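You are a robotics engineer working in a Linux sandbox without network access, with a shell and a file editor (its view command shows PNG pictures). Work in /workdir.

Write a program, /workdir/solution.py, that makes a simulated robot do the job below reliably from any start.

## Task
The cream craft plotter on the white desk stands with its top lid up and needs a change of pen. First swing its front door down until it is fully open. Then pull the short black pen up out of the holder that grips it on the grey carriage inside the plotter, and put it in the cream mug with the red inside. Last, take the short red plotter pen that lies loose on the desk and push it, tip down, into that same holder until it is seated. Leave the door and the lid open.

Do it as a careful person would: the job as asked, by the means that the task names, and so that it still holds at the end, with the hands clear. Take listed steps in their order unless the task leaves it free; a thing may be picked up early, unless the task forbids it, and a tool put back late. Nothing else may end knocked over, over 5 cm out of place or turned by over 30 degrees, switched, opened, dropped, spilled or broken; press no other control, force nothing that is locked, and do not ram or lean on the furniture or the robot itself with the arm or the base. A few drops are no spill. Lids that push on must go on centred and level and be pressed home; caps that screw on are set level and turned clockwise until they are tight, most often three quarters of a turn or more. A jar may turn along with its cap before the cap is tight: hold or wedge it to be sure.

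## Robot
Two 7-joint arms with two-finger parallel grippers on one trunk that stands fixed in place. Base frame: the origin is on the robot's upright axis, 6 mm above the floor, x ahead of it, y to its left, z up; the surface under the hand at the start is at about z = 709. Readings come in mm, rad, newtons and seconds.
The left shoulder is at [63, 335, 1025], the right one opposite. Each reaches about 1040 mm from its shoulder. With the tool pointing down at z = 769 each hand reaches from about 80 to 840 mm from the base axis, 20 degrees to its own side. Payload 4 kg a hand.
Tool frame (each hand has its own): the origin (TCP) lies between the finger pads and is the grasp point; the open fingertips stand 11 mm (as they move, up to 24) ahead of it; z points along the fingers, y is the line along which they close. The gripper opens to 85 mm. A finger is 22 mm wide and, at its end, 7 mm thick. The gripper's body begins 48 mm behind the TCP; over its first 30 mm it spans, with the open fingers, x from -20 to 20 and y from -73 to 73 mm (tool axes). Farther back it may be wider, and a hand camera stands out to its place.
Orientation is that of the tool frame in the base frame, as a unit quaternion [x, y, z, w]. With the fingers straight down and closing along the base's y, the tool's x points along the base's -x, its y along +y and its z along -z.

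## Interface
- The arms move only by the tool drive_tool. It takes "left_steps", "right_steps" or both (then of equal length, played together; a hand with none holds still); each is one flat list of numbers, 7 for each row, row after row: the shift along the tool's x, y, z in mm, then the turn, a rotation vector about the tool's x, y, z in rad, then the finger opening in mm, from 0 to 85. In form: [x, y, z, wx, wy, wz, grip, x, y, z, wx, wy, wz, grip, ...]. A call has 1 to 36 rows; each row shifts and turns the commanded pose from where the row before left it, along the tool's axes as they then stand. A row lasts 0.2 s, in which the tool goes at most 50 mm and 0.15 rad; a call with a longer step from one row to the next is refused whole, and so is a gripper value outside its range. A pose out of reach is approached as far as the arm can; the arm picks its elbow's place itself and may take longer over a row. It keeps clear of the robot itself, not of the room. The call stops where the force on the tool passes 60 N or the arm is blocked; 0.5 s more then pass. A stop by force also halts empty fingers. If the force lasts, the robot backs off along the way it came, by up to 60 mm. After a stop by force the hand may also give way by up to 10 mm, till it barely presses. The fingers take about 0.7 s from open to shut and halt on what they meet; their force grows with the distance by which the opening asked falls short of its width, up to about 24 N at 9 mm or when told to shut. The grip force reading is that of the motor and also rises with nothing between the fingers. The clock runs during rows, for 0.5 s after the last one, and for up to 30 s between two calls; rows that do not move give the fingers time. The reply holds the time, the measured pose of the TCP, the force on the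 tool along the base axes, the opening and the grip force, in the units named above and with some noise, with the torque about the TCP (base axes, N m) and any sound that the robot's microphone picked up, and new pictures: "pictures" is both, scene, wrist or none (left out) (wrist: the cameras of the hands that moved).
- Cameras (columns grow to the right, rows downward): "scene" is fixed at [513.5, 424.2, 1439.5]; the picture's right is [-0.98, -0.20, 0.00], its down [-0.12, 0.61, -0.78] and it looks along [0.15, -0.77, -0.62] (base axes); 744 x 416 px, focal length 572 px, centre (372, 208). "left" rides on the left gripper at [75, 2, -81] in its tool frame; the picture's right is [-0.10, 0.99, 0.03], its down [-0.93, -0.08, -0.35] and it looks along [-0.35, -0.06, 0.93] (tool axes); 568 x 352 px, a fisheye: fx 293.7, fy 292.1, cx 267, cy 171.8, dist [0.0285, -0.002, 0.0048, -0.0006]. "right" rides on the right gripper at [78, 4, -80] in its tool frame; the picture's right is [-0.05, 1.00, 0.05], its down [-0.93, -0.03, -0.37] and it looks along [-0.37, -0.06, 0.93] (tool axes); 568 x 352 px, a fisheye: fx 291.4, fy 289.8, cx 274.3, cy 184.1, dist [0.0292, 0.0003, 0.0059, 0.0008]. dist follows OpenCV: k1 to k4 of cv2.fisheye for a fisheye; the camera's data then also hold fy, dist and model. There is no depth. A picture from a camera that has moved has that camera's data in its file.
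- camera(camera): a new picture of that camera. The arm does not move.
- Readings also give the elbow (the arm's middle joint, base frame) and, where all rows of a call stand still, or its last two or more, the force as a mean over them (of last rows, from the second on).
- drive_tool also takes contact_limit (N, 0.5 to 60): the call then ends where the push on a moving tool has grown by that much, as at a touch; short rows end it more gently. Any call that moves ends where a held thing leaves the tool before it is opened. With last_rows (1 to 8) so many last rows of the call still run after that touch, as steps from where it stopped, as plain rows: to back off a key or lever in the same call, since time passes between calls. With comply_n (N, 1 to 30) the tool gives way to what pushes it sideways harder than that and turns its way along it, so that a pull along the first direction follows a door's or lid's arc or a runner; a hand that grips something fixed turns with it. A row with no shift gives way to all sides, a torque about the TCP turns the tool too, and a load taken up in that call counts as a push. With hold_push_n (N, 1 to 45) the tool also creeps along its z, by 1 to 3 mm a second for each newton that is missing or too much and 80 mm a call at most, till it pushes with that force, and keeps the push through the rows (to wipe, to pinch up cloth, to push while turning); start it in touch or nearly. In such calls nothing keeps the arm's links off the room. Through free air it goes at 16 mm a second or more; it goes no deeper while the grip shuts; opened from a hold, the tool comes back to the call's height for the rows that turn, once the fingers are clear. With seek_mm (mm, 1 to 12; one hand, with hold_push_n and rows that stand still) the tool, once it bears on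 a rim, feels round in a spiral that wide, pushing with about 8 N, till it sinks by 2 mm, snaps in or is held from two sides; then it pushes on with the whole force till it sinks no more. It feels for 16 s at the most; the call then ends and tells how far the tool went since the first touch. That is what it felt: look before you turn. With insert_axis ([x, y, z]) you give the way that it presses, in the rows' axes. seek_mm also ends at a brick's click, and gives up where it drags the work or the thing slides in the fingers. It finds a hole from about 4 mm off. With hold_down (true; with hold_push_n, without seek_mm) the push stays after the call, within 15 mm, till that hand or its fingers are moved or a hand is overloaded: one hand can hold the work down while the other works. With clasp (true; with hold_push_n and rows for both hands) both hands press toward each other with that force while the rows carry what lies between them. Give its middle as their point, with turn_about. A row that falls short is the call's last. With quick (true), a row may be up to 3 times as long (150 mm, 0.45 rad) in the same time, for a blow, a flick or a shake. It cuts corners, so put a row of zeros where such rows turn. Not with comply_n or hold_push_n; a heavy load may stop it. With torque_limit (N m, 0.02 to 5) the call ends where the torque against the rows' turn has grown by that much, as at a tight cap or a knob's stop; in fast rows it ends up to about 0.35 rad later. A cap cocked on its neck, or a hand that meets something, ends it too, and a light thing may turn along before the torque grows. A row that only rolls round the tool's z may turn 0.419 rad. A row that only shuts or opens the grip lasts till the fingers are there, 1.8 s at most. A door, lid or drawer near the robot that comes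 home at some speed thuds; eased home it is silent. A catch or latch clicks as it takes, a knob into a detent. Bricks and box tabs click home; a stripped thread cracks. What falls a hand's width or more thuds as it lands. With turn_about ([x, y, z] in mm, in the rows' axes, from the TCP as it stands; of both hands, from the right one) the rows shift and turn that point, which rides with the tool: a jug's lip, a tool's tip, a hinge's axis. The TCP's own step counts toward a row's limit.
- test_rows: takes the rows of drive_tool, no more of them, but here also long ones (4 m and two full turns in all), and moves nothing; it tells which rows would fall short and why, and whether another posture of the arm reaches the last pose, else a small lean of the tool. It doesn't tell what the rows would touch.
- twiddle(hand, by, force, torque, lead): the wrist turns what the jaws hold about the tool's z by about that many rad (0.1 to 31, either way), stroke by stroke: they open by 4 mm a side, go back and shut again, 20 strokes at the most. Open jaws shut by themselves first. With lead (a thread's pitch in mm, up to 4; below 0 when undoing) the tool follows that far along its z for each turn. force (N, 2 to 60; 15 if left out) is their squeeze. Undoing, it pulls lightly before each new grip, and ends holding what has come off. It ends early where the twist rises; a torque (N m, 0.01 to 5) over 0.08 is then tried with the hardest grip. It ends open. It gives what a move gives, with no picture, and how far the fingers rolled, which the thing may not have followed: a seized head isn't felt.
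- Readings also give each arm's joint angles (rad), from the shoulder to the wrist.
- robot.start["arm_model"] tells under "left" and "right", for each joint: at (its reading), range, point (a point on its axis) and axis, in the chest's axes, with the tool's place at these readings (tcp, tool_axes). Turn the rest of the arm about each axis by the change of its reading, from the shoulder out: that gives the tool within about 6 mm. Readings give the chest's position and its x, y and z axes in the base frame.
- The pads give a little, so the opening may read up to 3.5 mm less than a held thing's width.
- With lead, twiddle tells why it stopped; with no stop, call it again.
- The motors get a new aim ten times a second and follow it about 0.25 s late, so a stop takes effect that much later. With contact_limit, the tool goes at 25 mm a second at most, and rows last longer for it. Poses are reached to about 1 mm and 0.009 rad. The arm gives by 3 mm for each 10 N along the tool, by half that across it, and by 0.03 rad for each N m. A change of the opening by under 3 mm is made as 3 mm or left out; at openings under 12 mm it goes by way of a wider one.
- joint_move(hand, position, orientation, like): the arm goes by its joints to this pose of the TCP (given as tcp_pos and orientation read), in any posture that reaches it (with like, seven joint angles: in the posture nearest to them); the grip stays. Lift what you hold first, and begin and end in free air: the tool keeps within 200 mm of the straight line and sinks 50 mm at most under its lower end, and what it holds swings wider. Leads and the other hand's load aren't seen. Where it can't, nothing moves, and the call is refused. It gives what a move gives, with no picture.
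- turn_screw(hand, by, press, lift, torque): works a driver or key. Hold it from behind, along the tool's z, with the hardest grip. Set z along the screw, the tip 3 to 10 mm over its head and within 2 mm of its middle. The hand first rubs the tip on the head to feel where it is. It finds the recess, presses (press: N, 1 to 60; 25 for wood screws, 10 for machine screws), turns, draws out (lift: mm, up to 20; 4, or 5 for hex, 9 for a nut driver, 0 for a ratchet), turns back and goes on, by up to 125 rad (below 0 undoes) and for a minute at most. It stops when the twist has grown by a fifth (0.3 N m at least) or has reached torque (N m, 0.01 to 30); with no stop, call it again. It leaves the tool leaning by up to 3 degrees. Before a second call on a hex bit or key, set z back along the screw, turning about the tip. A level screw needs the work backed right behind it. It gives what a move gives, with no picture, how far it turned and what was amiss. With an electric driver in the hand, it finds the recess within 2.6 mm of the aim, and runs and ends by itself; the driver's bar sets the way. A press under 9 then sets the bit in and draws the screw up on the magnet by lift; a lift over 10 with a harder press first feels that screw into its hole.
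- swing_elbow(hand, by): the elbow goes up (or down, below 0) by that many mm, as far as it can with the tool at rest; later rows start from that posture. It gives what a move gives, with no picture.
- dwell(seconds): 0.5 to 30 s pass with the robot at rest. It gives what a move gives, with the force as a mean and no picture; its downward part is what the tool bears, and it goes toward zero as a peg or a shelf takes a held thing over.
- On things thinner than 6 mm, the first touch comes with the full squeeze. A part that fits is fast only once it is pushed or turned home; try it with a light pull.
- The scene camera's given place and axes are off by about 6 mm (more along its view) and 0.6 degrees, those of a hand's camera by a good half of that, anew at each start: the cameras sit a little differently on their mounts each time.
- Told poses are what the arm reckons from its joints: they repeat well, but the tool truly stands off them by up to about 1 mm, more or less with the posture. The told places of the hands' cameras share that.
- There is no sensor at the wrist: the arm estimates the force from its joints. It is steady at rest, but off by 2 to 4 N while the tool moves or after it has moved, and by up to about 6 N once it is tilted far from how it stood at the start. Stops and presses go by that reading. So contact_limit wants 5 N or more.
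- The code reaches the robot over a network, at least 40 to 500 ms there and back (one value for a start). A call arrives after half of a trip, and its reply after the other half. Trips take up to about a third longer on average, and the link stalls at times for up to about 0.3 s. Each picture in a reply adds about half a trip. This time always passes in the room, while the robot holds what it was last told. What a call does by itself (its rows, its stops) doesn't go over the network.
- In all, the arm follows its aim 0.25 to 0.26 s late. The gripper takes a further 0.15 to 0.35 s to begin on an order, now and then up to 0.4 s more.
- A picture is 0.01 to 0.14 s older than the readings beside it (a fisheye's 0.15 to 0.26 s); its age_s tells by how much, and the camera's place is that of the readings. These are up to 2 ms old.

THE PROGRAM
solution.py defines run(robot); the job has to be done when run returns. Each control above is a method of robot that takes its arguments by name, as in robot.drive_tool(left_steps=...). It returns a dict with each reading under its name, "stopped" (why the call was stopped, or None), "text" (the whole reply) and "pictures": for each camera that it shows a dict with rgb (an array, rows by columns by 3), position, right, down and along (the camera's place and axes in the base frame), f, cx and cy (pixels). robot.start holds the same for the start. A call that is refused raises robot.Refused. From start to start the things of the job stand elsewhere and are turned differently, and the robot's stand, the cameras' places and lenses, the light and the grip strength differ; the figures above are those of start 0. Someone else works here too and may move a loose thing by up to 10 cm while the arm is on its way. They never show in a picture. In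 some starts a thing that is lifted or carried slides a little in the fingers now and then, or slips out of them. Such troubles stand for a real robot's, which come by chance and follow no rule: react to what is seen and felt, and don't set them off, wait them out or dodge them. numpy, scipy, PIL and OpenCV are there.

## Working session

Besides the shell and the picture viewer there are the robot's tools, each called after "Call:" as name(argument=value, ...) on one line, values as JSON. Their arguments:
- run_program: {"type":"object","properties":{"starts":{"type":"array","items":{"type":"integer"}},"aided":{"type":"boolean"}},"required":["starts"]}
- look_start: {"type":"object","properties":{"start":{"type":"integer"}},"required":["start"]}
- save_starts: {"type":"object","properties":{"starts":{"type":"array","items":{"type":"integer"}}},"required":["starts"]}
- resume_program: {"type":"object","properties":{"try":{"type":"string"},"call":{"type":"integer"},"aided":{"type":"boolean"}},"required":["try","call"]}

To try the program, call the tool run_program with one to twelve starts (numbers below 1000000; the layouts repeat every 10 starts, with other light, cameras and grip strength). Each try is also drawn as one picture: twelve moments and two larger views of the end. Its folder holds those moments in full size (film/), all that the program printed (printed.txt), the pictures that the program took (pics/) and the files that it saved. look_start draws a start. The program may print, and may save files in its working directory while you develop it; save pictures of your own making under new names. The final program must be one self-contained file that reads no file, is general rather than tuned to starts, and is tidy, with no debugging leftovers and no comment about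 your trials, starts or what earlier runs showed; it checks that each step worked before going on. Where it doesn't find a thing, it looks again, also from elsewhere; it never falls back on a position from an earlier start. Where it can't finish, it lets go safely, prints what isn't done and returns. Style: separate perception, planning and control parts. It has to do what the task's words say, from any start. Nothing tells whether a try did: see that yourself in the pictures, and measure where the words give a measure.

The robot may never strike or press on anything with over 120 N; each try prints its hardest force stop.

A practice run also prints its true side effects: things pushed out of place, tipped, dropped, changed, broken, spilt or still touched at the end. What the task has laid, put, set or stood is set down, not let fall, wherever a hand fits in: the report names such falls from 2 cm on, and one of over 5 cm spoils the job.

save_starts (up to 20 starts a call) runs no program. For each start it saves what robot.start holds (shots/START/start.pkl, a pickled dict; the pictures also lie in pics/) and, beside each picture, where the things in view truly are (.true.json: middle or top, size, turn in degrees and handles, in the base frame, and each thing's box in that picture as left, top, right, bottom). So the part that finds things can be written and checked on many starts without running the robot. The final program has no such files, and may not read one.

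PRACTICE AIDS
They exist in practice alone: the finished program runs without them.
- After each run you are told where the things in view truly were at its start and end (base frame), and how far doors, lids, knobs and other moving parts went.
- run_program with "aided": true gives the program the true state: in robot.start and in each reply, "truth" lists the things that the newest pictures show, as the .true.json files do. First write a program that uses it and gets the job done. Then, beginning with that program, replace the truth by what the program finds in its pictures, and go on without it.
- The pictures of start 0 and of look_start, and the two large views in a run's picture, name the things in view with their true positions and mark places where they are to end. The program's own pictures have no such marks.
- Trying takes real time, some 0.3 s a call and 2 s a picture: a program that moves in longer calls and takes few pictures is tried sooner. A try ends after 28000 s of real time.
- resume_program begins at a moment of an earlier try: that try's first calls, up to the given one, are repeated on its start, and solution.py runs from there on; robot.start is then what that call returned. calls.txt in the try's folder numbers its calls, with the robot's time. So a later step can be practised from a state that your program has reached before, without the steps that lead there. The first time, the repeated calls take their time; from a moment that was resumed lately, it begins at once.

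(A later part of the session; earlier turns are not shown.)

Call:
run_program(starts=[32,42,40,43,44,45,47,48,50,51,53,57], aided=true)

```text
start 32: the program ran to its end; ended at 361 s after 223 calls; force stops 0; side effects: none; picture: runs/026_start32/film.png
truly, at the start (base frame, mm): plotter front door middle [822.0, 279.0, 797.0], turned to 0.0 degrees (shut 0.0, open 88.0); plotter pen middle [956.0, 220.0, 799.0], turned -49.0 degrees; heart mug middle [843.0, -91.0, 781.0], turned 43.0 degrees; plotter pen middle [821.0, -276.0, 736.0], turned 41.0 degrees; pen holder top [956.0, 220.0, 757.0], turned -49.0 degrees
truly, at the end (base frame, mm): plotter front door middle [784.0, 246.0, 749.0], turned to 88.0 degrees (shut 0.0, open 88.0); heart mug middle [843.0, -91.0, 781.0], turned 43.0 degrees; plotter pen middle [955.0, 220.0, 799.0], turned 32.0 degrees; pen holder top [956.0, 220.0, 757.0], turned -49.0 degrees; tablet cover middle [469.0, 445.0, 739.0], turned to -0.0 degrees (shut 0.0, open 150.0); padded floral pouch middle [332.0, 627.0, 758.0]; tablet middle [469.0, 445.0, 732.0], turned -53.0 degrees; spiral coloring book middle [333.0, 626.0, 738.0], turned -57.0 degrees; drawing pad middle [333.0, 623.0, 730.0], turned -56.0 degrees
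truly, parts that move: plotter front door turns from 0 (shut) to 88 (open) degrees: 0 at the start, 0 to 88 on the way, 88 at the end; plotter power key slides from 0 (shut) to 2 (open) mm: -0 at the start, -0 to -0 on the way, -0 at the end; plotter lid turns from 0 (shut) to 92 (open) degrees: 92 at the start, 92 to 92 on the way, 92 at the end; plotter heart key slides from 0 (shut) to 2 (open) mm: -0 at the start, -0 to -0 on the way, -0 at the end; plotter pen holder slides from 0 (shut) to 9 (open) mm: -0 at the start, -0 to 8.8 on the way, -0 at the end; plotter slider slides from -34 (shut) to 34 (open) mm: 0 at the start, -1.5 to 1 on the way, 0.6 at the end; plotter star key slides from 0 (shut) to 2 (open) mm: -0 at the start, -0 to -0 on the way, -0 at the end; plotter carriage slides from 0 (shut) to 283 (open) mm: 0 at the start, 0 to 0.1 on the way, 0 at the end
The pen is changed.

start 42: the program ran to its end; ended at 351 s after 215 calls; force stops 0; side effects: none; picture: runs/026_start42/film.png
truly, at the start (base frame, mm): plotter front door middle [822.0, 279.0, 797.0], turned to 0.0 degrees (shut 0.0, open 88.0); plotter pen middle [956.0, 220.0, 799.0], turned -49.0 degrees; heart mug middle [843.0, -91.0, 781.0], turned 43.0 degrees; plotter pen middle [821.0, -276.0, 736.0], turned 41.0 degrees; pen holder top [956.0, 220.0, 757.0], turned -49.0 degrees; tablet cover middle [469.0, 445.0, 739.0], turned to -0.0 degrees (shut 0.0, open 150.0); tablet middle [469.0, 445.0, 732.0], turned -53.0 degrees; vinyl scraper card middle [729.0, 490.0, 837.0], turned -56.0 degrees; stiff dust cover middle [571.0, 670.0, 881.0], turned -49.0 degrees; weeding pick middle [755.0, 487.0, 855.0], turned -64.0 degrees
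truly, at the end (base frame, mm): plotter front door middle [784.0, 246.0, 749.0], turned to 88.0 degrees (shut 0.0, open 88.0); heart mug middle [843.0, -91.0, 781.0], turned 43.0 degrees; plotter pen middle [956.0, 221.0, 799.0], turned 40.0 degrees; pen holder top [957.0, 221.0, 757.0], turned -49.0 degrees; tablet cover middle [469.0, 445.0, 739.0], turned to -0.0 degrees (shut 0.0, open 150.0); padded floral pouch middle [332.0, 627.0, 758.0]; tablet middle [469.0, 445.0, 732.0], turned -53.0 degrees; spiral coloring book middle [333.0, 626.0, 738.0], turned -57.0 degrees; drawing pad middle [333.0, 623.0, 730.0], turned -56.0 degrees
truly, parts that move: plotter front door turns from 0 (shut) to 88 (open) degrees: 0 at the start, 0 to 88 on the way, 88 at the end; tablet cover turns from 0 (shut) to 150 (open) degrees: -0 at the start, -0 to -0 on the way, -0 at the end; plotter power key slides from 0 (shut) to 2 (open) mm: -0 at the start, -0 to -0 on the way, -0 at the end; plotter lid turns from 0 (shut) to 92 (open) degrees: 92 at the start, 92 to 92 on the way, 92 at the end; plotter heart key slides from 0 (shut) to 2 (open) mm: -0 at the start, -0 to -0 on the way, -0 at the end; plotter pen holder slides from 0 (shut) to 9 (open) mm: -0 at the start, -0 to 8.8 on the way, 0.1 at the end; plotter slider slides from -34 (shut) to 34 (open) mm: 0 at the start, -1.1 to 1.6 on the way, 1.6 at the end; plotter star key slides from 0 (shut) to 2 (open) mm: -0 at the start, -0 to -0 on the way, -0 at the end
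The pen is changed.

start 40: the program ran to its end; ended at 763 s after 534 calls; force stops 0; side effects: none; picture: runs/026_start40/film.png
truly, at the start (base frame, mm): plotter front door middle [842.0, -26.0, 777.0], turned to 0.0 degrees (shut 0.0, open 88.0); plotter pen middle [889.0, -161.0, 779.0], turned -96.0 degrees; heart mug middle [592.0, -292.0, 757.0], turned 173.0 degrees; plotter pen middle [451.0, -325.0, 717.0], turned -11.0 degrees; pen holder top [889.0, -161.0, 738.0], turned -96.0 degrees; lamp head middle [873.0, -349.0, 1201.0], turned to 0.0 degrees (shut -20.0, open 35.0); headphone cord middle [524.0, -474.0, 721.0]; store flyer middle [342.0, -419.0, 709.0], its own corners [[367.0, -341.0, 709.0], [261.0, -437.0, 709.0], [316.0, -497.0, 709.0], [422.0, -401.0, 709.0]], 100% lying open; birthday coupon middle [365.0, -451.0, 710.0], its own corners [[373.0, -389.0, 710.0], [306.0, -472.0, 710.0], [358.0, -514.0, 709.0], [425.0, -431.0, 709.0]], 100% lying open; receipt middle [343.0, -447.0, 710.0], its own corners [[348.0, -391.0, 710.0], [292.0, -474.0, 710.0], [337.0, -503.0, 709.0], [393.0, -420.0, 709.0]], 100% lying open; headphones middle [514.0, -539.0, 729.0], turned 16.0 degrees
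truly, at the end (base frame, mm): plotter front door middle [793.0, -21.0, 730.0], turned to 88.0 degrees (shut 0.0, open 88.0); plotter pen middle [614.0, -306.0, 722.0], turned 90.0 degrees; heart mug middle [592.0, -292.0, 757.0], turned 173.0 degrees; plotter pen middle [641.0, -25.0, 719.0], turned 20.0 degrees; pen holder top [889.0, -161.0, 738.0], turned -96.0 degrees; glasses case flap middle [361.0, -582.0, 749.0], turned to -0.0 degrees (shut 0.0, open 140.0); store flyer middle [342.0, -419.0, 709.0], its own corners [[367.0, -341.0, 709.0], [261.0, -437.0, 709.0], [316.0, -497.0, 709.0], [422.0, -401.0, 709.0]], 100% lying open; receipt middle [343.0, -447.0, 710.0], its own corners [[348.0, -391.0, 710.0], [292.0, -474.0, 710.0], [337.0, -503.0, 709.0], [393.0, -420.0, 709.0]], 100% lying open; birthday coupon middle [365.0, -451.0, 710.0], its own corners [[373.0, -389.0, 710.0], [306.0, -472.0, 710.0], [358.0, -514.0, 709.0], [425.0, -431.0, 709.0]], 100% lying open; glasses case middle [364.0, -575.0, 729.0], turned -113.0 degrees
truly, parts that move: plotter front door turns from 0 (shut) to 88 (open) degrees: 0 at the start, 0 to 88 on the way, 88 at the end; lamp head turns from -20 (shut) to 35 (open) degrees: 0 at the start, 0 to 0 on the way, 0 at the end; glasses case flap turns from 0 (shut) to 140 (open) degrees: -0 at the start, -0 to -0 on the way, -0 at the end; plotter power key slides from 0 (shut) to 2 (open) mm: -0 at the start, -0 to -0 on the way, -0 at the end; plotter lid turns from 0 (shut) to 92 (open) degrees: 92 at the start, 92 to 92 on the way, 92 at the end; plotter pen holder slides from 0 (shut) to 9 (open) mm: -0 at the start, -0 to 0.1 on the way, -0 at the end; plotter heart key slides from 0 (shut) to 2 (open) mm: -0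 at the start, -0 to -0 on the way, -0 at the end; plotter slider slides from -33 (shut) to 33 (open) mm: 0 at the start, -0.8 to 0 on the way, -0.8 at the end
Trouble: the robot refused a move: it found no way there; nothing moved.
Trouble: the robot refused a move: it found no way there; nothing moved.
Trouble: the robot refused a move: it found no way there; nothing moved.
Trouble: the robot refused a move: it found no way there; nothing moved.
Trouble: the robot refused a move: it found no way there; nothing moved.
Trouble: the robot refused a move: it found no way there; nothing moved.
Trouble: the robot refused a move: it found no way there; nothing moved.
Trouble: the robot refused a move: it found no way there; nothing moved.
Trouble: the robot refused a move: it found no way there; nothing moved.
Trouble: the robot refused a move: it found no way there; nothing moved.
Not done: seating the red pen in the holder.

start 43: the program ran to its end; ended at 297 s after 186 calls; force stops 0; side effects: none; picture: runs/026_start43/film.png
truly, at the start (base frame, mm): plotter front door middle [796.0, 108.0, 790.0], turned to 0.0 degrees (shut 0.0, open 88.0); plotter pen middle [863.0, -20.0, 792.0], turned -88.0 degrees; heart mug middle [635.0, -191.0, 768.0], turned -132.0 degrees; plotter pen middle [445.0, -250.0, 730.0], turned 4.0 degrees; pen holder top [863.0, -20.0, 751.0], turned -88.0 degrees
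truly, at the end (base frame, mm): plotter front door middle [747.0, 106.0, 743.0], turned to 88.0 degrees (shut 0.0, open 88.0); heart mug middle [635.0, -191.0, 768.0], turned -132.0 degrees; plotter pen middle [867.0, -19.0, 792.0], turned -88.0 degrees; pen holder top [867.0, -19.0, 750.0], turned -88.0 degrees; glasses case flap middle [411.0, -500.0, 761.0], turned to -0.0 degrees (shut 0.0, open 140.0); glasses case middle [412.0, -493.0, 742.0], turned -94.0 degrees; receipt middle [359.0, -385.0, 723.0], its own corners [[357.0, -328.0, 723.0], [313.0, -419.0, 722.0], [362.0, -442.0, 722.0], [405.0, -351.0, 722.0]], 100% lying open; birthday coupon middle [382.0, -386.0, 723.0], its own corners [[381.0, -322.0, 722.0], [326.0, -415.0, 723.0], [384.0, -449.0, 722.0], [439.0, -356.0, 722.0]], 100% lying open; envelope middle [276.0, -529.0, 730.0], its own corners [[242.0, -449.0, 730.0], [216.0, -591.0, 730.0], [310.0, -608.0, 730.0], [336.0, -467.0, 730.0]], 100% lying open; store flyer middle [354.0, -357.0, 722.0], its own corners [[369.0, -276.0, 722.0], [277.0, -387.0, 722.0], [340.0, -439.0, 722.0], [431.0, -327.0, 722.0]], 100% lying open; padded mailer middle [271.0, -526.0, 726.0]; gift tag middle [380.0, -584.0, 722.0], turned -98.0 degrees; candle lid middle [602.0, -545.0, 799.0], turned -150.0 degrees; headphone cord middle [501.0, -364.0, 724.0]; headphone jack plug middle [521.0, -458.0, 725.0], turned -108.0 degrees; mint box middle [518.0, -508.0, 728.0], turned -56.0 degrees
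truly, parts that move: plotter front door turns from 0 (shut) to 88 (open) degrees: 0 at the start, 0 to 88 on the way, 88 at the end; glasses case flap turns from 0 (shut) to 140 (open) degrees: -0 at the start, -0 to -0 on the way, -0 at the end; plotter lid turns from 0 (shut) to 92 (open) degrees: 92 at the start, 92 to 92 on the way, 92 at the end; plotter power key slides from 0 (shut) to 2 (open) mm: -0 at the start, -0 to -0 on the way, -0 at the end; plotter heart key slides from 0 (shut) to 2 (open) mm: -0 at the start, -0 to -0 on the way, -0 at the end; plotter pen holder slides from 0 (shut) to 9 (open) mm: -0 at the start, -0 to 8.6 on the way, 0.3 at the end; plotter slider slides from -34 (shut) to 34 (open) mm: 0 at the start, 0 to 5 on the way, 4.6 at the end; plotter star key slides from 0 (shut) to 2 (open) mm: -0 at the start, -0 to -0 on the way, -0 at the end
The pen is changed.

start 44: the program ran to its end; ended at 265 s after 186 calls; force stops 0; side effects: none; picture: runs/026_start44/film.png
truly, at the start (base frame, mm): plotter front door middle [897.0, 71.0, 776.0], turned to 0.0 degrees (shut 0.0, open 88.0); plotter pen middle [951.0, -61.0, 778.0], turned -93.0 degrees; heart mug middle [725.0, -190.0, 760.0], turned 153.0 degrees; plotter pen middle [519.0, -245.0, 716.0], turned 3.0 degrees; pen holder top [951.0, -61.0, 737.0], turned -93.0 degrees; store flyer middle [419.0, -343.0, 709.0], its own corners [[441.0, -264.0, 709.0], [340.0, -364.0, 709.0], [397.0, -421.0, 709.0], [497.0, -321.0, 709.0]], 100% lying open; birthday coupon middle [444.0, -371.0, 710.0], its own corners [[448.0, -308.0, 709.0], [386.0, -394.0, 710.0], [440.0, -433.0, 709.0], [502.0, -347.0, 709.0]], 100% lying open; headphone cord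 middle [562.0, -364.0, 710.0]; receipt middle [421.0, -370.0, 709.0], its own corners [[424.0, -314.0, 709.0], [372.0, -399.0, 709.0], [418.0, -427.0, 709.0], [469.0, -342.0, 709.0]], 100% lying open; glasses case flap middle [461.0, -489.0, 750.0], turned to -0.0 degrees (shut 0.0, open 140.0); headphones middle [672.0, -375.0, 722.0], turned -97.0 degrees; headphone jack plug middle [573.0, -458.0, 711.0], turned -113.0 degrees; glasses case middle [462.0, -482.0, 730.0], turned -99.0 degrees; grid craft mat middle [743.0, 98.0, 709.0], turned -93.0 degrees; mint box middle [565.0, -507.0, 714.0], turned -61.0 degrees; candle lid middle [643.0, -552.0, 785.0], turned -155.0 degrees
truly, at the end (base frame, mm): plotter front door middle [849.0, 73.0, 729.0], turned to 88.0 degrees (shut 0.0, open 88.0); heart mug middle [725.0, -190.0, 760.0], turned 153.0 degrees; plotter pen middle [953.0, -61.0, 778.0], turned -87.0 degrees; pen holder top [953.0, -61.0, 737.0], turned -93.0 degrees; glasses case flap middle [461.0, -489.0, 750.0], turned to -0.0 degrees (shut 0.0, open 140.0); envelope middle [325.0, -504.0, 717.0], its own corners [[299.0, -422.0, 717.0], [260.0, -559.0, 716.0], [351.0, -585.0, 717.0], [390.0, -449.0, 717.0]], 100% lying open; padded mailer middle [321.0, -501.0, 712.0]; glasses case middle [462.0, -482.0, 730.0], turned -99.0 degrees; receipt middle [421.0, -370.0, 709.0], its own corners [[424.0, -314.0, 709.0], [372.0, -399.0, 709.0], [418.0, -427.0, 709.0], [469.0, -342.0, 709.0]], 100% lying open; store flyer middle [419.0, -343.0, 709.0], its own corners [[441.0, -264.0, 709.0], [340.0, -364.0, 709.0], [397.0, -421.0, 709.0], [497.0, -321.0, 709.0]], 100% lying open; birthday coupon middle [444.0, -371.0, 710.0], its own corners [[448.0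, -308.0, 709.0], [386.0, -394.0, 710.0], [440.0, -433.0, 709.0], [502.0, -347.0, 709.0]], 100% lying open
truly, parts that move: plotter front door turns from 0 (shut) to 88 (open) degrees: 0 at the start, 0 to 88 on the way, 88 at the end; glasses case flap turns from 0 (shut) to 140 (open) degrees: -0 at the start, -0 to -0 on the way, -0 at the end; plotter lid turns from 0 (shut) to 92 (open) degrees: 92 at the start, 92 to 92 on the way, 92 at the end; plotter power key slides from 0 (shut) to 2 (open) mm: -0 at the start, -0 to -0 on the way, -0 at the end; plotter pen holder slides from 0 (shut) to 9 (open) mm: -0 at the start, -0 to 8.5 on the way, 0.1 at the end; plotter heart key slides from 0 (shut) to 2 (open) mm: -0 at the start, -0 to -0 on the way, -0 at the end; plotter slider slides from -33 (shut) to 33 (open) mm: 0 at the start, -0.1 to 4.7 on the way, 2.3 at the end; plotter star key slides from 0 (shut) to 2 (open) mm: -0 at the start, -0 to -0 on the way, -0 at the end
The pen is changed.

start 45: the program ran to its end; ended at 338 s after 199 calls; force stops 0; side effects: none; picture: runs/026_start45/film.png
truly, at the start (base frame, mm): plotter front door middle [912.0, 165.0, 782.0], turned to 0.0 degrees (shut 0.0, open 88.0); plotter pen middle [984.0, 40.0, 784.0], turned -85.0 degrees; heart mug middle [703.0, -121.0, 760.0], turned -14.0 degrees; plotter pen middle [576.0, -205.0, 722.0], turned 11.0 degrees; pen holder top [984.0, 40.0, 743.0], turned -85.0 degrees; store flyer middle [489.0, -317.0, 714.0], its own corners [[501.0, -235.0, 714.0], [413.0, -349.0, 714.0], [478.0, -399.0, 714.0], [566.0, -284.0, 714.0]], 100% lying open; receipt middle [496.0, -344.0, 715.0], its own corners [[491.0, -287.0, 715.0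], [451.0, -380.0, 715.0], [500.0, -401.0, 714.0], [540.0, -309.0, 714.0]], 100% lying open; birthday coupon middle [519.0, -344.0, 715.0], its own corners [[515.0, -281.0, 715.0], [464.0, -376.0, 715.0], [523.0, -407.0, 714.0], [574.0, -313.0, 714.0]], 100% lying open; grid craft mat middle [753.0, 171.0, 715.0], turned -85.0 degrees; headphone cord middle [636.0, -319.0, 716.0]
truly, at the end (base frame, mm): plotter front door middle [863.0, 160.0, 735.0], turned to 88.0 degrees (shut 0.0, open 88.0); heart mug middle [703.0, -121.0, 760.0], turned -13.0 degrees; plotter pen middle [984.0, 40.0, 784.0], turned -88.0 degrees; pen holder top [985.0, 40.0, 743.0], turned -85.0 degrees; envelope middle [418.0, -491.0, 722.0], its own corners [[381.0, -413.0, 722.0], [360.0, -556.0, 722.0], [455.0, -569.0, 722.0], [476.0, -427.0, 722.0]], 100% lying open; padded mailer middle [413.0, -489.0, 718.0]; glasses case flap middle [552.0, -457.0, 754.0], turned to -0.0 degrees (shut 0.0, open 140.0)
truly, parts that move: plotter front door turns from 0 (shut) to 88 (open) degrees: 0 at the start, 0 to 88 on the way, 88 at the end; glasses case flap turns from 0 (shut) to 140 (open) degrees: -0 at the start, -0 to -0 on the way, -0 at the end; plotter power key slides from 0 (shut) to 2 (open) mm: -0 at the start, -0 to -0 on the way, -0 at the end; plotter lid turns from 0 (shut) to 92 (open) degrees: 92 at the start, 92 to 92 on the way, 92 at the end; plotter heart key slides from 0 (shut) to 2 (open) mm: -0 at the start, -0 to -0 on the way, -0 at the end; plotter pen holder slides from 0 (shut) to 9 (open) mm: -0 at the start, -0 to 8.6 on the way, 0 at the end; plotter slider slides from -34 (shut) to 34 (open) mm: 0 at the start, -1.7 to 1.6 on the way, 1.3 at the end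; plotter star key slides from 0 (shut) to 2 (open) mm: -0 at the start, -0 to -0 on the way, -0 at the end
The pen is changed.

start 47: the program ran to its end; ended at 598 s after 448 calls; force stops 0; side effects: none; picture: runs/026_start47/film.png
truly, at the start (base frame, mm): plotter front door middle [809.0, 187.0, 772.0], turned to 0.0 degrees (shut 0.0, open 88.0); plotter pen middle [883.0, 66.0, 774.0], turned -84.0 degrees; heart mug middle [611.0, -120.0, 756.0], turned 12.0 degrees; plotter pen middle [500.0, -255.0, 713.0], turned 6.0 degrees; pen holder top [883.0, 66.0, 733.0], turned -84.0 degrees; headphone cord middle [549.0, -296.0, 707.0]; birthday coupon middle [433.0, -325.0, 706.0], its own corners [[428.0, -263.0, 705.0], [380.0, -357.0, 706.0], [439.0, -387.0, 705.0], [487.0, -293.0, 705.0]], 100% lying open; store flyer middle [404.0, -299.0, 705.0], its own corners [[413.0, -217.0, 705.0], [330.0, -333.0, 705.0], [395.0, -380.0, 705.0], [478.0, -265.0, 705.0]], 100% lying open; receipt middle [411.0, -325.0, 706.0], its own corners [[404.0, -269.0, 706.0], [367.0, -362.0, 705.0], [417.0, -382.0, 705.0], [454.0, -289.0, 705.0]], 100% lying open; glasses case flap middle [469.0, -436.0, 744.0], turned to -0.0 degrees (shut 0.0, open 140.0); headphones middle [658.0, -288.0, 717.0], turned -88.0 degrees; headphone jack plug middle [575.0, -387.0, 708.0], turned -104.0 degrees; glasses case middle [469.0, -429.0, 725.0], turned -90.0 degrees; candle lid middle [660.0, -468.0, 782.0], turned -146.0 degrees; mint box middle [575.0, -436.0, 711.0], turned -52.0 degrees; jar candle middle [660.0, -468.0, 745.0], turned -146.0 degrees
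truly, at the end (base frame, mm): plotter front door middle [761.0, 182.0, 725.0], turned to 88.0 degrees (shut 0.0, open 88.0); heart mug middle [611.0, -120.0, 756.0], turned 12.0 degrees; plotter pen middle [895.0, 66.0, 790.0], turned 14.0 degrees; pen holder top [907.0, 68.0, 725.0], turned -84.0 degrees; glasses case flap middle [469.0, -436.0, 744.0], turned to -0.0 degrees (shut 0.0, open 140.0); envelope middle [338.0, -473.0, 713.0], its own corners [[299.0, -396.0, 713.0], [282.0, -537.0, 713.0], [376.0, -549.0, 713.0], [393.0, -408.0, 713.0]], 100% lying open; padded mailer middle [333.0, -470.0, 709.0]; glasses case middle [469.0, -429.0, 725.0], turned -90.0 degrees; receipt middle [411.0, -325.0, 706.0], its own corners [[404.0, -269.0, 706.0], [367.0, -362.0, 705.0], [417.0, -381.0, 705.0], [454.0, -289.0, 705.0]], 100% lying open; gift tag middle [444.0, -520.0, 705.0], turned -94.0 degrees
truly, parts that move: plotter front door turns from 0 (shut) to 88 (open) degrees: 0 at the start, 0 to 88 on the way, 88 at the end; glasses case flap turns from 0 (shut) to 140 (open) degrees: -0 at the start, -0 to -0 on the way, -0 at the end; plotter power key slides from 0 (shut) to 2 (open) mm: -0 at the start, -0 to -0 on the way, -0 at the end; plotter heart key slides from 0 (shut) to 2 (open) mm: -0 at the start, -0 to -0 on the way, -0 at the end; plotter lid turns from 0 (shut) to 92 (open) degrees: 92 at the start, 92 to 92 on the way, 92 at the end; plotter pen holder slides from 0 (shut) to 9 (open) mm: -0 at the start, -0 to 8.5 on the way, 8.5 at the end; plotter slider slides from -33 (shut) to 33 (open) mm: 0 at the start, 0 to 30.4 on the way, 24.1 at the end; plotter star key slides from 0 (shut) to 2 (open) mm: -0 at the start, -0 to -0 on the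 way, -0 at the end
Trouble: the red pen in the holder wasn't found.
Trouble: the red pen wasn't found.
Trouble: the pen holder wasn't found.
Trouble: the pen holder wasn't found.
Trouble: the red pen wasn't found.
Trouble: the pen holder wasn't found.
Trouble: the red pen wasn't found.
Trouble: the red pen wasn't found.
Not done: seating the red pen in the holder.

start 48: the program ran to its end; ended at 266 s after 185 calls; force stops 0; side effects: none; picture: runs/026_start48/film.png
truly, at the start (base frame, mm): plotter front door middle [839.0, 161.0, 775.0], turned to 0.0 degrees (shut 0.0, open 88.0); plotter pen middle [915.0, 41.0, 777.0], turned -83.0 degrees; heart mug middle [646.0, -144.0, 757.0], turned 165.0 degrees; plotter pen middle [538.0, -282.0, 716.0], turned 7.0 degrees; pen holder top [915.0, 41.0, 736.0], turned -83.0 degrees; store flyer middle [444.0, -328.0, 709.0], its own corners [[452.0, -247.0, 708.0], [371.0, -363.0, 708.0], [436.0, -409.0, 708.0], [517.0, -293.0, 708.0]], 100% lying open; receipt middle [451.0, -354.0, 709.0], its own corners [[444.0, -299.0, 709.0], [409.0, -391.0, 709.0], [458.0, -410.0, 708.0], [493.0, -318.0, 709.0]], 100% lying open; birthday coupon middle [474.0, -356.0, 711.0], its own corners [[468.0, -294.0, 709.0], [422.0, -389.0, 710.0], [481.0, -418.0, 714.0], [527.0, -323.0, 708.0]], 100% lying open; headphone cord middle [588.0, -323.0, 710.0]
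truly, at the end (base frame, mm): plotter front door middle [792.0, 155.0, 729.0], turned to 88.0 degrees (shut 0.0, open 88.0); plotter pen middle [666.0, -149.0, 725.0], turned -120.0 degrees; heart mug middle [646.0, -144.0, 757.0], turned 165.0 degrees; plotter pen middle [915.0, 41.0, 776.0], turned 17.0 degrees; pen holder top [916.0, 41.0, 735.0], turned -83.0 degrees; glasses case flap middle [511.0, -467.0, 752.0], turned to -0.0 degrees (shut 0.0, open 140.0); envelope middle [381.0, -501.0, 716.0], its own corners [[341.0, -426.0, 716.0], [326.0, -567.0, 716.0], [420.0, -577.0, 716.0], [435.0, -436.0, 716.0]], 100% lying open; padded mailer middle [374.0, -501.0, 712.0]; receipt middle [451.0, -354.0, 709.0], its own corners [[444.0, -299.0, 709.0], [409.0, -391.0, 709.0], [458.0, -410.0, 708.0], [493.0, -318.0, 709.0]], 100% lying open; glasses case middle [511.0, -458.0, 731.0], turned -90.0 degrees; store flyer middle [444.0, -328.0, 709.0], its own corners [[452.0, -247.0, 708.0], [371.0, -363.0, 708.0], [436.0, -409.0, 708.0], [517.0, -293.0, 708.0]], 100% lying open; birthday coupon middle [474.0, -356.0, 711.0], its own corners [[468.0, -294.0, 709.0], [422.0, -389.0, 710.0], [481.0, -418.0, 714.0], [527.0, -323.0, 708.0]], 100% lying open
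truly, parts that move: plotter front door turns from 0 (shut) to 88 (open) degrees: 0 at the start, 0 to 88 on the way, 88 at the end; glasses case flap turns from 0 (shut) to 140 (open) degrees: -0 at the start, -0 to -0 on the way, -0 at the end; plotter lid turns from 0 (shut) to 92 (open) degrees: 92 at the start, 92 to 92 on the way, 92 at the end; plotter power key slides from 0 (shut) to 2 (open) mm: -0 at the start, -0 to -0 on the way, -0 at the end; plotter pen holder slides from 0 (shut) to 8 (open) mm: -0 at the start, -0 to 8.5 on the way, 1.3 at the end; plotter heart key slides from 0 (shut) to 2 (open) mm: -0 at the start, -0 to -0 on the way, -0 at the end; plotter slider slides from -33 (shut) to 33 (open) mm: 0 at the start, -1.3 to 4.1 on the way, 1.1 at the end; plotter star key slides from 0 (shut) to 2 (open) mm: -0 at the start, -0 to -0 on the way, -0 at the end
The pen is changed.

start 50: the program ran to its end; ended at 265 s after 185 calls; force stops 0; side effects: none; picture: runs/026_start50/film.png
truly, at the start (base frame, mm): plotter front door middle [842.0, -26.0, 777.0], turned to 0.0 degrees (shut 0.0, open 88.0); plotter pen middle [889.0, -161.0, 779.0], turned -96.0 degrees; heart mug middle [592.0, -292.0, 757.0], turned 173.0 degrees; plotter pen middle [452.0, -325.0, 717.0], turned -8.0 degrees; pen holder top [889.0, -161.0, 738.0], turned -96.0 degrees; store flyer middle [342.0, -419.0, 709.0], its own corners [[367.0, -341.0, 709.0], [261.0, -437.0, 709.0], [316.0, -497.0, 709.0], [422.0, -401.0, 709.0]], 100% lying open; birthday coupon middle [365.0, -451.0, 710.0], its own corners [[372.0, -388.0, 710.0], [306.0, -472.0, 710.0], [359.0, -513.0, 709.0], [425.0, -429.0, 709.0]], 100% lying open; headphone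 cord middle [524.0, -468.0, 719.0]; receipt middle [343.0, -447.0, 710.0], its own corners [[348.0, -391.0, 710.0], [293.0, -474.0, 710.0], [337.0, -503.0, 709.0], [393.0, -420.0, 709.0]], 100% lying open; headphones middle [531.0, -546.0, 728.0], turned 30.0 degrees; candle lid middle [558.0, -640.0, 785.0], turned -158.0 degrees; glasses case flap middle [325.0, -609.0, 749.0], turned to -0.0 degrees (shut 0.0, open 140.0); mint box middle [480.0, -592.0, 715.0], turned -62.0 degrees
truly, at the end (base frame, mm): plotter front door middle [794.0, -21.0, 730.0], turned to 88.0 degrees (shut 0.0, open 88.0); plotter pen middle [615.0, -289.0, 722.0], turned -64.0 degrees; heart mug middle [592.0, -292.0, 757.0], turned 173.0 degrees; plotter pen middle [890.0, -161.0, 779.0], turned -48.0 degrees; pen holder top [890.0, -161.0, 738.0], turned -96.0 degrees; glasses case flap middle [325.0, -609.0, 749.0], turned to -0.0 degrees (shut 0.0, open 140.0); receipt middle [343.0, -447.0, 710.0], its own corners [[348.0, -391.0, 710.0], [293.0, -474.0, 710.0], [337.0, -503.0, 709.0], [393.0, -420.0, 709.0]], 100% lying open; store flyer middle [342.0, -419.0, 709.0], its own corners [[367.0, -341.0, 709.0], [261.0, -437.0, 709.0], [316.0, -497.0, 709.0], [422.0, -401.0, 709.0]], 100% lying open; birthday coupon middle [365.0, -451.0, 710.0], its own corners [[372.0, -388.0, 710.0], [306.0, -472.0, 710.0], [359.0, -513.0, 709.0], [425.0, -429.0, 709.0]], 100% lying open; glasses case middle [330.0, -605.0, 729.0], turned -139.0 degrees
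truly, parts that move: plotter front door turns from 0 (shut) to 88 (open) degrees: 0 at the start, 0 to 88 on the way, 88 at the end; glasses case flap turns from 0 (shut) to 140 (open) degrees: -0 at the start, -0 to -0 on the way, -0 at the end; plotter power key slides from 0 (shut) to 2 (open) mm: -0 at the start, -0 to -0 on the way, -0 at the end; plotter lid turns from 0 (shut) to 92 (open) degrees: 92 at the start, 92 to 92 on the way, 92 at the end; plotter heart key slides from 0 (shut) to 2 (open) mm: -0 at the start, -0 to -0 on the way, -0 at the end; plotter pen holder slides from 0 (shut) to 9 (open) mm: -0 at the start, -0 to 8.6 on the way, -0 at the end; plotter slider slides from -33 (shut) to 33 (open) mm: 0 at the start, -0.6 to 1.3 on the way, 0.7 at the end; plotter star key slides from 0 (shut) to 2 (open) mm: -0 at the start, -0 to -0 on the way, -0 at the end
The pen is changed.

start 51: the program ran to its end; ended at 276 s after 182 calls; force stops 0; side effects: none; picture: runs/026_start51/film.png
truly, at the start (base frame, mm): plotter front door middle [802.0, 55.0, 750.0], turned to 0.0 degrees (shut 0.0, open 88.0); plotter pen middle [851.0, -75.0, 752.0], turned -94.0 degrees; heart mug middle [549.0, -197.0, 733.0], turned -5.0 degrees; plotter pen middle [413.0, -311.0, 692.0], turned -13.0 degrees; pen holder top [851.0, -75.0, 712.0], turned -94.0 degrees; headphone cord middle [458.0, -343.0, 687.0]; headphones middle [573.0, -375.0, 698.0], turned -98.0 degrees; birthday coupon middle [352.0, -368.0, 686.0], its own corners [[357.0, -307.0, 685.0], [295.0, -390.0, 686.0], [346.0, -429.0, 685.0], [409.0, -346.0, 685.0]], 100% lying open; glasses case flap middle [366.0, -483.0, 725.0], turned to -0.0 degrees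 (shut 0.0, open 140.0); headphone jack plug middle [482.0, -426.0, 688.0], turned -99.0 degrees; store flyer middle [328.0, -339.0, 685.0], its own corners [[351.0, -263.0, 685.0], [251.0, -359.0, 685.0], [305.0, -416.0, 685.0], [405.0, -320.0, 685.0]], 100% lying open; receipt middle [330.0, -366.0, 686.0], its own corners [[334.0, -312.0, 686.0], [282.0, -394.0, 685.0], [326.0, -421.0, 685.0], [377.0, -339.0, 685.0]], 100% lying open; candle lid middle [543.0, -547.0, 761.0], turned -156.0 degrees; glasses case middle [368.0, -476.0, 705.0], turned -100.0 degrees; mint box middle [468.0, -504.0, 690.0], turned -66.0 degrees; grid craft mat middle [652.0, 85.0, 686.0], turned -94.0 degrees
truly, at the end (base frame, mm): plotter front door middle [755.0, 59.0, 705.0], turned to 88.0 degrees (shut 0.0, open 88.0); plotter pen middle [530.0, -193.0, 698.0], turned -142.0 degrees; heart mug middle [549.0, -197.0, 733.0], turned -5.0 degrees; plotter pen middle [853.0, -74.0, 752.0], turned 93.0 degrees; pen holder top [854.0, -74.0, 712.0], turned -94.0 degrees; glasses case flap middle [366.0, -483.0, 725.0], turned to -0.0 degrees (shut 0.0, open 140.0); glasses case middle [368.0, -476.0, 705.0], turned -100.0 degrees; candle lid middle [543.0, -547.0, 761.0], turned -156.0 degrees; receipt middle [330.0, -366.0, 686.0], its own corners [[334.0, -312.0, 686.0], [282.0, -394.0, 685.0], [326.0, -421.0, 685.0], [377.0, -339.0, 685.0]], 100% lying open; birthday coupon middle [356.0, -366.0, 686.0], its own corners [[366.0, -306.0, 685.0], [298.0, -383.0, 686.0], [346.0, -426.0, 685.0], [415.0, -349.0, 685.0]], 100% lying open
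truly, parts that move: plotter front door turns from 0 (shut) to 88 (open) degrees: 0 at the start, 0 to 88 on the way, 88 at the end; glasses case flap turns from 0 (shut) to 140 (open) degrees: -0 at the start, -0 to -0 on the way, -0 at the end; tablet cover turns from 0 (shut) to 150 (open) degrees: -0 at the start, -0 to -0 on the way, -0 at the end; plotter power key slides from 0 (shut) to 2 (open) mm: -0 at the start, -0 to -0 on the way, -0 at the end; plotter lid turns from 0 (shut) to 92 (open) degrees: 92 at the start, 92 to 92 on the way, 92 at the end; plotter heart key slides from 0 (shut) to 2 (open) mm: -0 at the start, -0 to -0 on the way, -0 at the end; plotter pen holder slides from 0 (shut) to 8 (open) mm: -0 at the start, -0 to 8.3 on the way, -0 at the end; plotter slider slides from -32 (shut) to 32 (open) mm: 0 at the start, -0.5 to 4.9 on the way, 2.2 at the end
The pen is changed.

start 53: the program ran to its end; ended at 279 s after 189 calls; force stops 0; side effects: none; picture: runs/026_start53/film.png
truly, at the start (base frame, mm): plotter front door middle [796.0, 108.0, 790.0], turned to 0.0 degrees (shut 0.0, open 88.0); plotter pen middle [863.0, -20.0, 792.0], turned -88.0 degrees; heart mug middle [635.0, -191.0, 768.0], turned -132.0 degrees; plotter pen middle [445.0, -248.0, 730.0], turned 9.0 degrees; pen holder top [863.0, -20.0, 751.0], turned -88.0 degrees; headphone cord middle [501.0, -364.0, 724.0]; headphones middle [614.0, -362.0, 735.0], turned -92.0 degrees; birthday coupon middle [382.0, -386.0, 723.0], its own corners [[381.0, -322.0, 722.0], [326.0, -415.0, 723.0], [384.0, -449.0, 722.0], [439.0, -356.0, 722.0]], 100% lying open; store flyer middle [354.0, -357.0, 722.0], its own corners [[369.0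, -276.0, 722.0], [277.0, -387.0, 722.0], [340.0, -439.0, 722.0], [431.0, -327.0, 722.0]], 100% lying open; receipt middle [359.0, -385.0, 723.0], its own corners [[357.0, -328.0, 723.0], [313.0, -419.0, 722.0], [362.0, -442.0, 722.0], [405.0, -351.0, 722.0]], 100% lying open; glasses case flap middle [411.0, -500.0, 761.0], turned to -0.0 degrees (shut 0.0, open 140.0); headphone jack plug middle [521.0, -458.0, 725.0], turned -108.0 degrees; candle lid middle [602.0, -545.0, 799.0], turned -150.0 degrees; glasses case middle [412.0, -493.0, 742.0], turned -94.0 degrees; mint box middle [518.0, -508.0, 728.0], turned -56.0 degrees; sea postcard middle [692.0, -404.0, 722.0], turned -80.0 degrees
truly, at the end (base frame, mm): plotter front door middle [747.0, 106.0, 743.0], turned to 88.0 degrees (shut 0.0, open 88.0); heart mug middle [634.0, -191.0, 768.0], turned -132.0 degrees; plotter pen middle [865.0, -19.0, 791.0], turned -84.0 degrees; pen holder top [866.0, -20.0, 750.0], turned -88.0 degrees; glasses case flap middle [411.0, -500.0, 761.0], turned to -0.0 degrees (shut 0.0, open 140.0); glasses case middle [412.0, -493.0, 742.0], turned -94.0 degrees; receipt middle [359.0, -385.0, 723.0], its own corners [[357.0, -328.0, 723.0], [313.0, -419.0, 722.0], [362.0, -442.0, 722.0], [405.0, -351.0, 722.0]], 100% lying open; birthday coupon middle [382.0, -386.0, 723.0], its own corners [[381.0, -322.0, 722.0], [326.0, -415.0, 723.0], [384.0, -449.0, 722.0], [439.0, -356.0, 722.0]], 100% lying open; envelope middle [276.0, -529.0, 730.0], its own corners [[242.0, -449.0, 730.0], [216.0, -591.0, 730.0], [310.0, -608.0, 730.0], [336.0, -467.0, 730.0]], 100% lying open; store flyer middle [354.0, -357.0, 722.0], its own corners [[369.0, -276.0, 722.0], [277.0, -387.0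, 722.0], [340.0, -439.0, 722.0], [431.0, -327.0, 722.0]], 100% lying open; padded mailer middle [271.0, -526.0, 726.0]; gift tag middle [380.0, -584.0, 722.0], turned -98.0 degrees; candle lid middle [602.0, -545.0, 799.0], turned -150.0 degrees; headphone cord middle [501.0, -364.0, 724.0]; headphone jack plug middle [521.0, -458.0, 725.0], turned -108.0 degrees
truly, parts that move: plotter front door turns from 0 (shut) to 88 (open) degrees: 0 at the start, 0 to 88 on the way, 88 at the end; glasses case flap turns from 0 (shut) to 140 (open) degrees: -0 at the start, -0 to -0 on the way, -0 at the end; plotter power key slides from 0 (shut) to 2 (open) mm: -0 at the start, -0 to -0 on the way, -0 at the end; plotter lid turns from 0 (shut) to 92 (open) degrees: 92 at the start, 92 to 92 on the way, 92 at the end; plotter heart key slides from 0 (shut) to 2 (open) mm: -0 at the start, -0 to -0 on the way, -0 at the end; plotter pen holder slides from 0 (shut) to 9 (open) mm: -0 at the start, -0 to 8.6 on the way, 0.6 at the end; plotter slider slides from -34 (shut) to 34 (open) mm: 0 at the start, 0 to 3.4 on the way, 3.1 at the end; plotter star key slides from 0 (shut) to 2 (open) mm: -0 at the start, -0 to -0 on the way, -0 at the end
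The pen is changed.

start 57: the program ran to its end; ended at 313 s after 187 calls; force stops 0; side effects: none; picture: runs/026_start57/film.png
truly, at the start (base frame, mm): plotter front door middle [809.0, 187.0, 772.0], turned to 0.0 degrees (shut 0.0, open 88.0); plotter pen middle [883.0, 66.0, 774.0], turned -84.0 degrees; heart mug middle [611.0, -120.0, 756.0], turned 12.0 degrees; plotter pen middle [501.0, -255.0, 713.0], turned 6.0 degrees; pen holder top [883.0, 66.0, 733.0], turned -84.0 degrees; headphone cord middle [549.0, -296.0, 707.0]; birthday coupon middle [433.0, -325.0, 706.0], its own corners [[428.0, -263.0, 705.0], [380.0, -357.0, 706.0], [439.0, -387.0, 705.0], [487.0, -293.0, 705.0]], 100% lying open; store flyer middle [404.0, -299.0, 705.0], its own corners [[413.0, -217.0, 705.0], [330.0, -333.0, 705.0], [395.0, -380.0, 705.0], [478.0, -265.0, 705.0]], 100% lying open; receipt middle [411.0, -325.0, 706.0], its own corners [[404.0, -269.0, 706.0], [367.0, -362.0, 705.0], [417.0, -382.0, 705.0], [454.0, -289.0, 705.0]], 100% lying open; headphones middle [658.0, -288.0, 717.0], turned -88.0 degrees; glasses case flap middle [469.0, -436.0, 744.0], turned to -0.0 degrees (shut 0.0, open 140.0); headphone jack plug middle [575.0, -387.0, 708.0], turned -104.0 degrees; candle lid middle [660.0, -468.0, 782.0], turned -146.0 degrees; glasses case middle [469.0, -429.0, 725.0], turned -90.0 degrees; mint box middle [575.0, -436.0, 711.0], turned -52.0 degrees; jar candle middle [660.0, -468.0, 745.0], turned -146.0 degrees
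truly, at the end (base frame, mm): plotter front door middle [761.0, 182.0, 725.0], turned to 88.0 degrees (shut 0.0, open 88.0); plotter pen middle [588.0, -128.0, 719.0], turned -106.0 degrees; heart mug middle [611.0, -120.0, 756.0], turned 12.0 degrees; plotter pen middle [886.0, 66.0, 774.0], turned 18.0 degrees; pen holder top [887.0, 66.0, 733.0], turned -84.0 degrees; glasses case flap middle [469.0, -436.0, 744.0], turned to -0.0 degrees (shut 0.0, open 140.0); envelope middle [338.0, -473.0, 713.0], its own corners [[299.0, -396.0, 713.0], [282.0, -537.0, 713.0], [376.0, -549.0, 713.0], [393.0, -408.0, 713.0]], 100% lying open; padded mailer middle [333.0, -470.0, 709.0]; glasses case middle [469.0, -429.0, 725.0], turned -90.0 degrees; receipt middle [411.0, -325.0, 706.0], its own corners [[404.0, -269.0, 706.0], [367.0, -362.0, 705.0], [417.0, -382.0, 705.0], [454.0, -289.0, 705.0]], 100% lying open; gift tag middle [444.0, -520.0, 705.0], turned -94.0 degrees
truly, parts that move: plotter front door turns from 0 (shut) to 88 (open) degrees: 0 at the start, 0 to 88 on the way, 88 at the end; glasses case flap turns from 0 (shut) to 140 (open) degrees: -0 at the start, -0 to -0 on the way, -0 at the end; plotter power key slides from 0 (shut) to 2 (open) mm: -0 at the start, -0 to -0 on the way, -0 at the end; plotter lid turns from 0 (shut) to 92 (open) degrees: 92 at the start, 92 to 92 on the way, 92 at the end; plotter heart key slides from 0 (shut) to 2 (open) mm: -0 at the start, -0 to -0 on the way, -0 at the end; plotter pen holder slides from 0 (shut) to 9 (open) mm: -0 at the start, -0 to 8.5 on the way, -0 at the end; plotter slider slides from -33 (shut) to 33 (open) mm: 0 at the start, -0.3 to 5.1 on the way, 4.1 at the end; plotter star key slides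 from 0 (shut) to 2 (open) mm: -0 at the start, -0 to -0 on the way, -0 at the end
The pen is changed.
```

```bash
cd /workdir; n=$(grep -m1 " r regroup\| l regroup" runs/026_start40/log.txt | cut -d' ' -f1 | tr -d '#'); awk -v a=$((n-16)) -v b=$((n+28)) '/^#/{n=substr($1,2)+0} n>=a && n<=b' runs/026_start40/log.txt | sed -e 's/  */ /g' -e 's/ F=[^]]*\]//' | cut -c1-165
```

```text
#117 pic right pickup
 find_lying_pen [ 450.4 -325.8 717.9] dir [ 1.7 -99.7 7.8] s 1.004 [0.99, 0.78] 0.2s
#118 t=170 r set_jaws<pick_up<bring p=[-361.2 -309.2 140.1] o=22.1 ez=1387 q=0.6 0.5 0.6 2.0 2.8 -0.7 -1.3
#119 t=171 r move<pick_up<bring p=[-362.4 -309.6 60.6] o=22.1 ez=1347 q=0.5 0.7 0.5 2.1 2.7 -0.5 -1.2
#120 pic right pickup
 find_lying_pen [ 450.5 -325.3 717.9] dir [ 1.4 -99.7 7.7] s 1.003 [1.0, 0.8] 0.2s
#121 t=177 r feel<pick_up<bring p=[-361. -308.5 23.8] o=22.1 ez=1324 q=0.5 0.8 0.4 2.1 2.6 -0.4 -1.2 !! stopped in row 21 (right hand): the force on the tool changed
#122 t=178 r move<pick_up<bring p=[-361.1 -308.5 23.8] o=22.1 ez=1324 q=0.5 0.8 0.4 2.1 2.6 -0.4 -1.2
#123 t=179 r set_jaws<grasp<pick_up p=[-361. -308.5 23.9] o=10.3 ez=1324 q=0.5 0.8 0.4 2.1 2.6 -0.4 -1.2
#124 pic right pickup
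 red_extent [-45. 32.8] [] 0.0s
#125 t=181 r move<pick_up<bring p=[-361.5 -308.8 86.3] o=10.3 ez=1359 q=0.5 0.6 0.6 2.0 2.7 -0.6 -1.2 !! held off [0.4 0.7 1.1] tilt 95 vs 94
#126 t=182 r move<pick_up<bring p=[-361.7 -308.7 84.3] o=10.3 ez=1358 q=0.5 0.6 0.6 2.0 2.7 -0.6 -1.2 !! held off [0.3 1.2 1. ] tilt 95 vs 94
#127 test right hand would fall short: row 8, 9, 10 (row 8: joint 7 at its end (1 is at the shoulder); short by 23.0 mm and 0.105 rad; another posture of the arm rea
#128 test right hand would fall short: row 8, 9, 10, 11 (row 8: joint 7 at its end (1 is at the shoulder); short by 19.0 mm and 0.087 rad; another posture of the arm
#129 test right hand would fall short: row 10, 11, 12 (row 10: joint 7 at its end (1 is at the shoulder); short by 23.0 mm and 0.14 rad; another posture of the arm r
#130 test right hand would fall short: row 10, 11, 12 (row 10: joint 7 at its end (1 is at the shoulder); short by 23.0 mm and 0.175 rad; another posture of the arm 
#131 test right hand would fall short: row 10, 11, 12 (row 10: joint 7 at its end (1 is at the shoulder); short by 23.0 mm and 0.105 rad; another posture of the arm 
#132 test right hand would fall short: row 10, 11, 12 (row 10: joint 7 at its end (1 is at the shoulder); short by 18.0 mm and 0.227 rad; another posture of the arm 
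#133 t=186 r regroup<travel<insert_red_pen p=[-362.2 -308.4 200.3] o=10.3 ez=1405 q=0.7 0.4 0.8 1.9 2.9 -0.9 -1.4 !! held off [-0. 0.7 1.1] tilt 95 vs 94
#134 t=189 r regroup<travel<insert_red_pen p=[-235.7 18.9 278.6] o=10.3 ez=1247 q=0.7 1.0 0.7 0.5 2.7 -1.8 -2.0 !! held off [0.1 0.7 0.5] tilt 95 vs 94
#135 test right hand would fall short: row 6, 7, 8, 9 (row 6: joint 7 at its end (1 is at the shoulder); short by 22.0 mm and 0.297 rad; another posture of the arm r
#136 test right hand would fall short: row 6, 7, 8, 9, 10 (row 6: joint 7 at its end (1 is at the shoulder); short by 11.0 mm and 0.14 rad; another posture of the ar
#137 test right hand would fall short: row 6, 7, 8, 9, 10 (row 6: joint 7 at its end (1 is at the shoulder); short by 10.0 mm and 0.14 rad; another posture of the ar
#138 test right hand would fall short: row 6, 7, 8, 9, 10 (row 6: joint 7 at its end (1 is at the shoulder); short by 11.0 mm and 0.14 rad; another posture of the ar
#139 test right hand would fall short: row 6, 7, 8, 9, 10 (row 6: joint 7 at its end (1 is at the shoulder); short by 10.0 mm and 0.14 rad; another posture of the ar
#140 test right hand would fall short: row 6, 7, 8, 9, 10 (row 6: joint 7 at its end (1 is at the shoulder); short by 11.0 mm and 0.14 rad; another posture of the ar
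#141 t=190 r regroup<travel<lay_down p=[-235.9 18.9 279.7] o=10.3 ez=1248 q=0.7 1.0 0.7 0.5 2.7 -1.8 -2.0 !! held off [0.1 0.9 0.5] tilt 95 vs 94
#142 t=191 r regroup<travel<lay_down p=[-235.4 19.7 279.3] o=10.3 ez=1247 q=0.7 1.0 0.7 0.5 2.7 -1.8 -2.0 !! held off [0.3 1.4 1.1] tilt 95 vs 94
#144 t=193 r move<take_route<travel p=[-215.5 4.3 87.5] o=10.3 ez=1208 q=0.8 1.1 0.6 0.9 2.7 -1.2 -1.4 !! held off [-0.6 1.2 0.6] tilt 95 vs 94
#145 t=198 r feel<lay_down<recover p=[-214.7 3.5 26.3] o=10.3 ez=1177 q=0.8 1.2 0.6 0.9 2.6 -1.1 -1.4 !! stopped in row 21 (right hand): the force on the tool change
#146 t=199 r feel<lay_down<recover p=[-214.7 3.5 26.3] o=10.3 ez=1177 q=0.8 1.2 0.6 0.9 2.6 -1.1 -1.4 !! held off [-0.4 0.3 0.3] tilt 95 vs 94
#147 t=200 r move<lay_down<recover p=[-214.7 3.5 26.3] o=10.3 ez=1177 q=0.8 1.2 0.6 0.9 2.6 -1.1 -1.4 !! held off [-0.4 0.3 0.3] tilt 95 vs 94
#148 t=202 r set_jaws<release<lay_down p=[-214.7 3.5 26.3] o=17.2 ez=1177 q=0.8 1.2 0.6 0.9 2.6 -1.1 -1.4
#149 t=204 r move<lay_down<recover p=[-214.6 4. 87.9] o=17.2 ez=1207 q=0.8 1.1 0.6 0.9 2.6 -1.2 -1.4
#150 t=206 r regroup<recover p=[-214.9 4. 200.3] o=17.2 ez=1246 q=0.8 1.0 0.7 0.8 2.7 -1.5 -1.4
#151 t=207 r regroup<recover p=[-236.7 19.9 279.9] o=17.2 ez=1263 q=0.8 1.0 0.7 0.6 2.7 -1.7 -1.5
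#152 t=215 r settle<regroup<recover p=[-235.7 19.1 279.9] o=17.2 ez=1390 q=0.3 0.5 -0.4 1.6 0.4 0.5 -0.4
#153 t=217 r set_jaws<inspect_holder<seat_red_pen p=[-235.7 19.1 279.8] o=85.2 ez=1390 q=0.3 0.5 -0.4 1.6 0.4 0.5 -0.4
#155 t=220 r move<take_route<travel p=[-128.8 18.6 194.3] o=85.2 ez=1174 q=1.4 1.2 1.1 1.6 0.4 0.0 -1.6
#156 t=221 r move<take_route<travel p=[-129.1 16.8 193.9] o=85.2 ez=1174 q=1.4 1.2 1.1 1.6 0.4 0.0 -1.6
#157 pic right locateplotter
#158 t=225 r raise_elbow<travel<gets_to p=[-128.8 16.5 193.9] o=85.2 ez=1274 q=1.0 0.9 0.4 1.6 1.8 0.6 -2.5
#160 t=227 r move<take_route<travel p=[-114.7 52.5 246. ] o=85.2 ez=1273 q=0.8 0.9 0.0 1.1 1.1 0.9 -1.7
#161 pic right locateplotter
 find_plotter [842.1 -24.9 709.7] yaw -5.9 scale [100.7 100.5 100.7] door 87.6 [0.99] 1.9s
```

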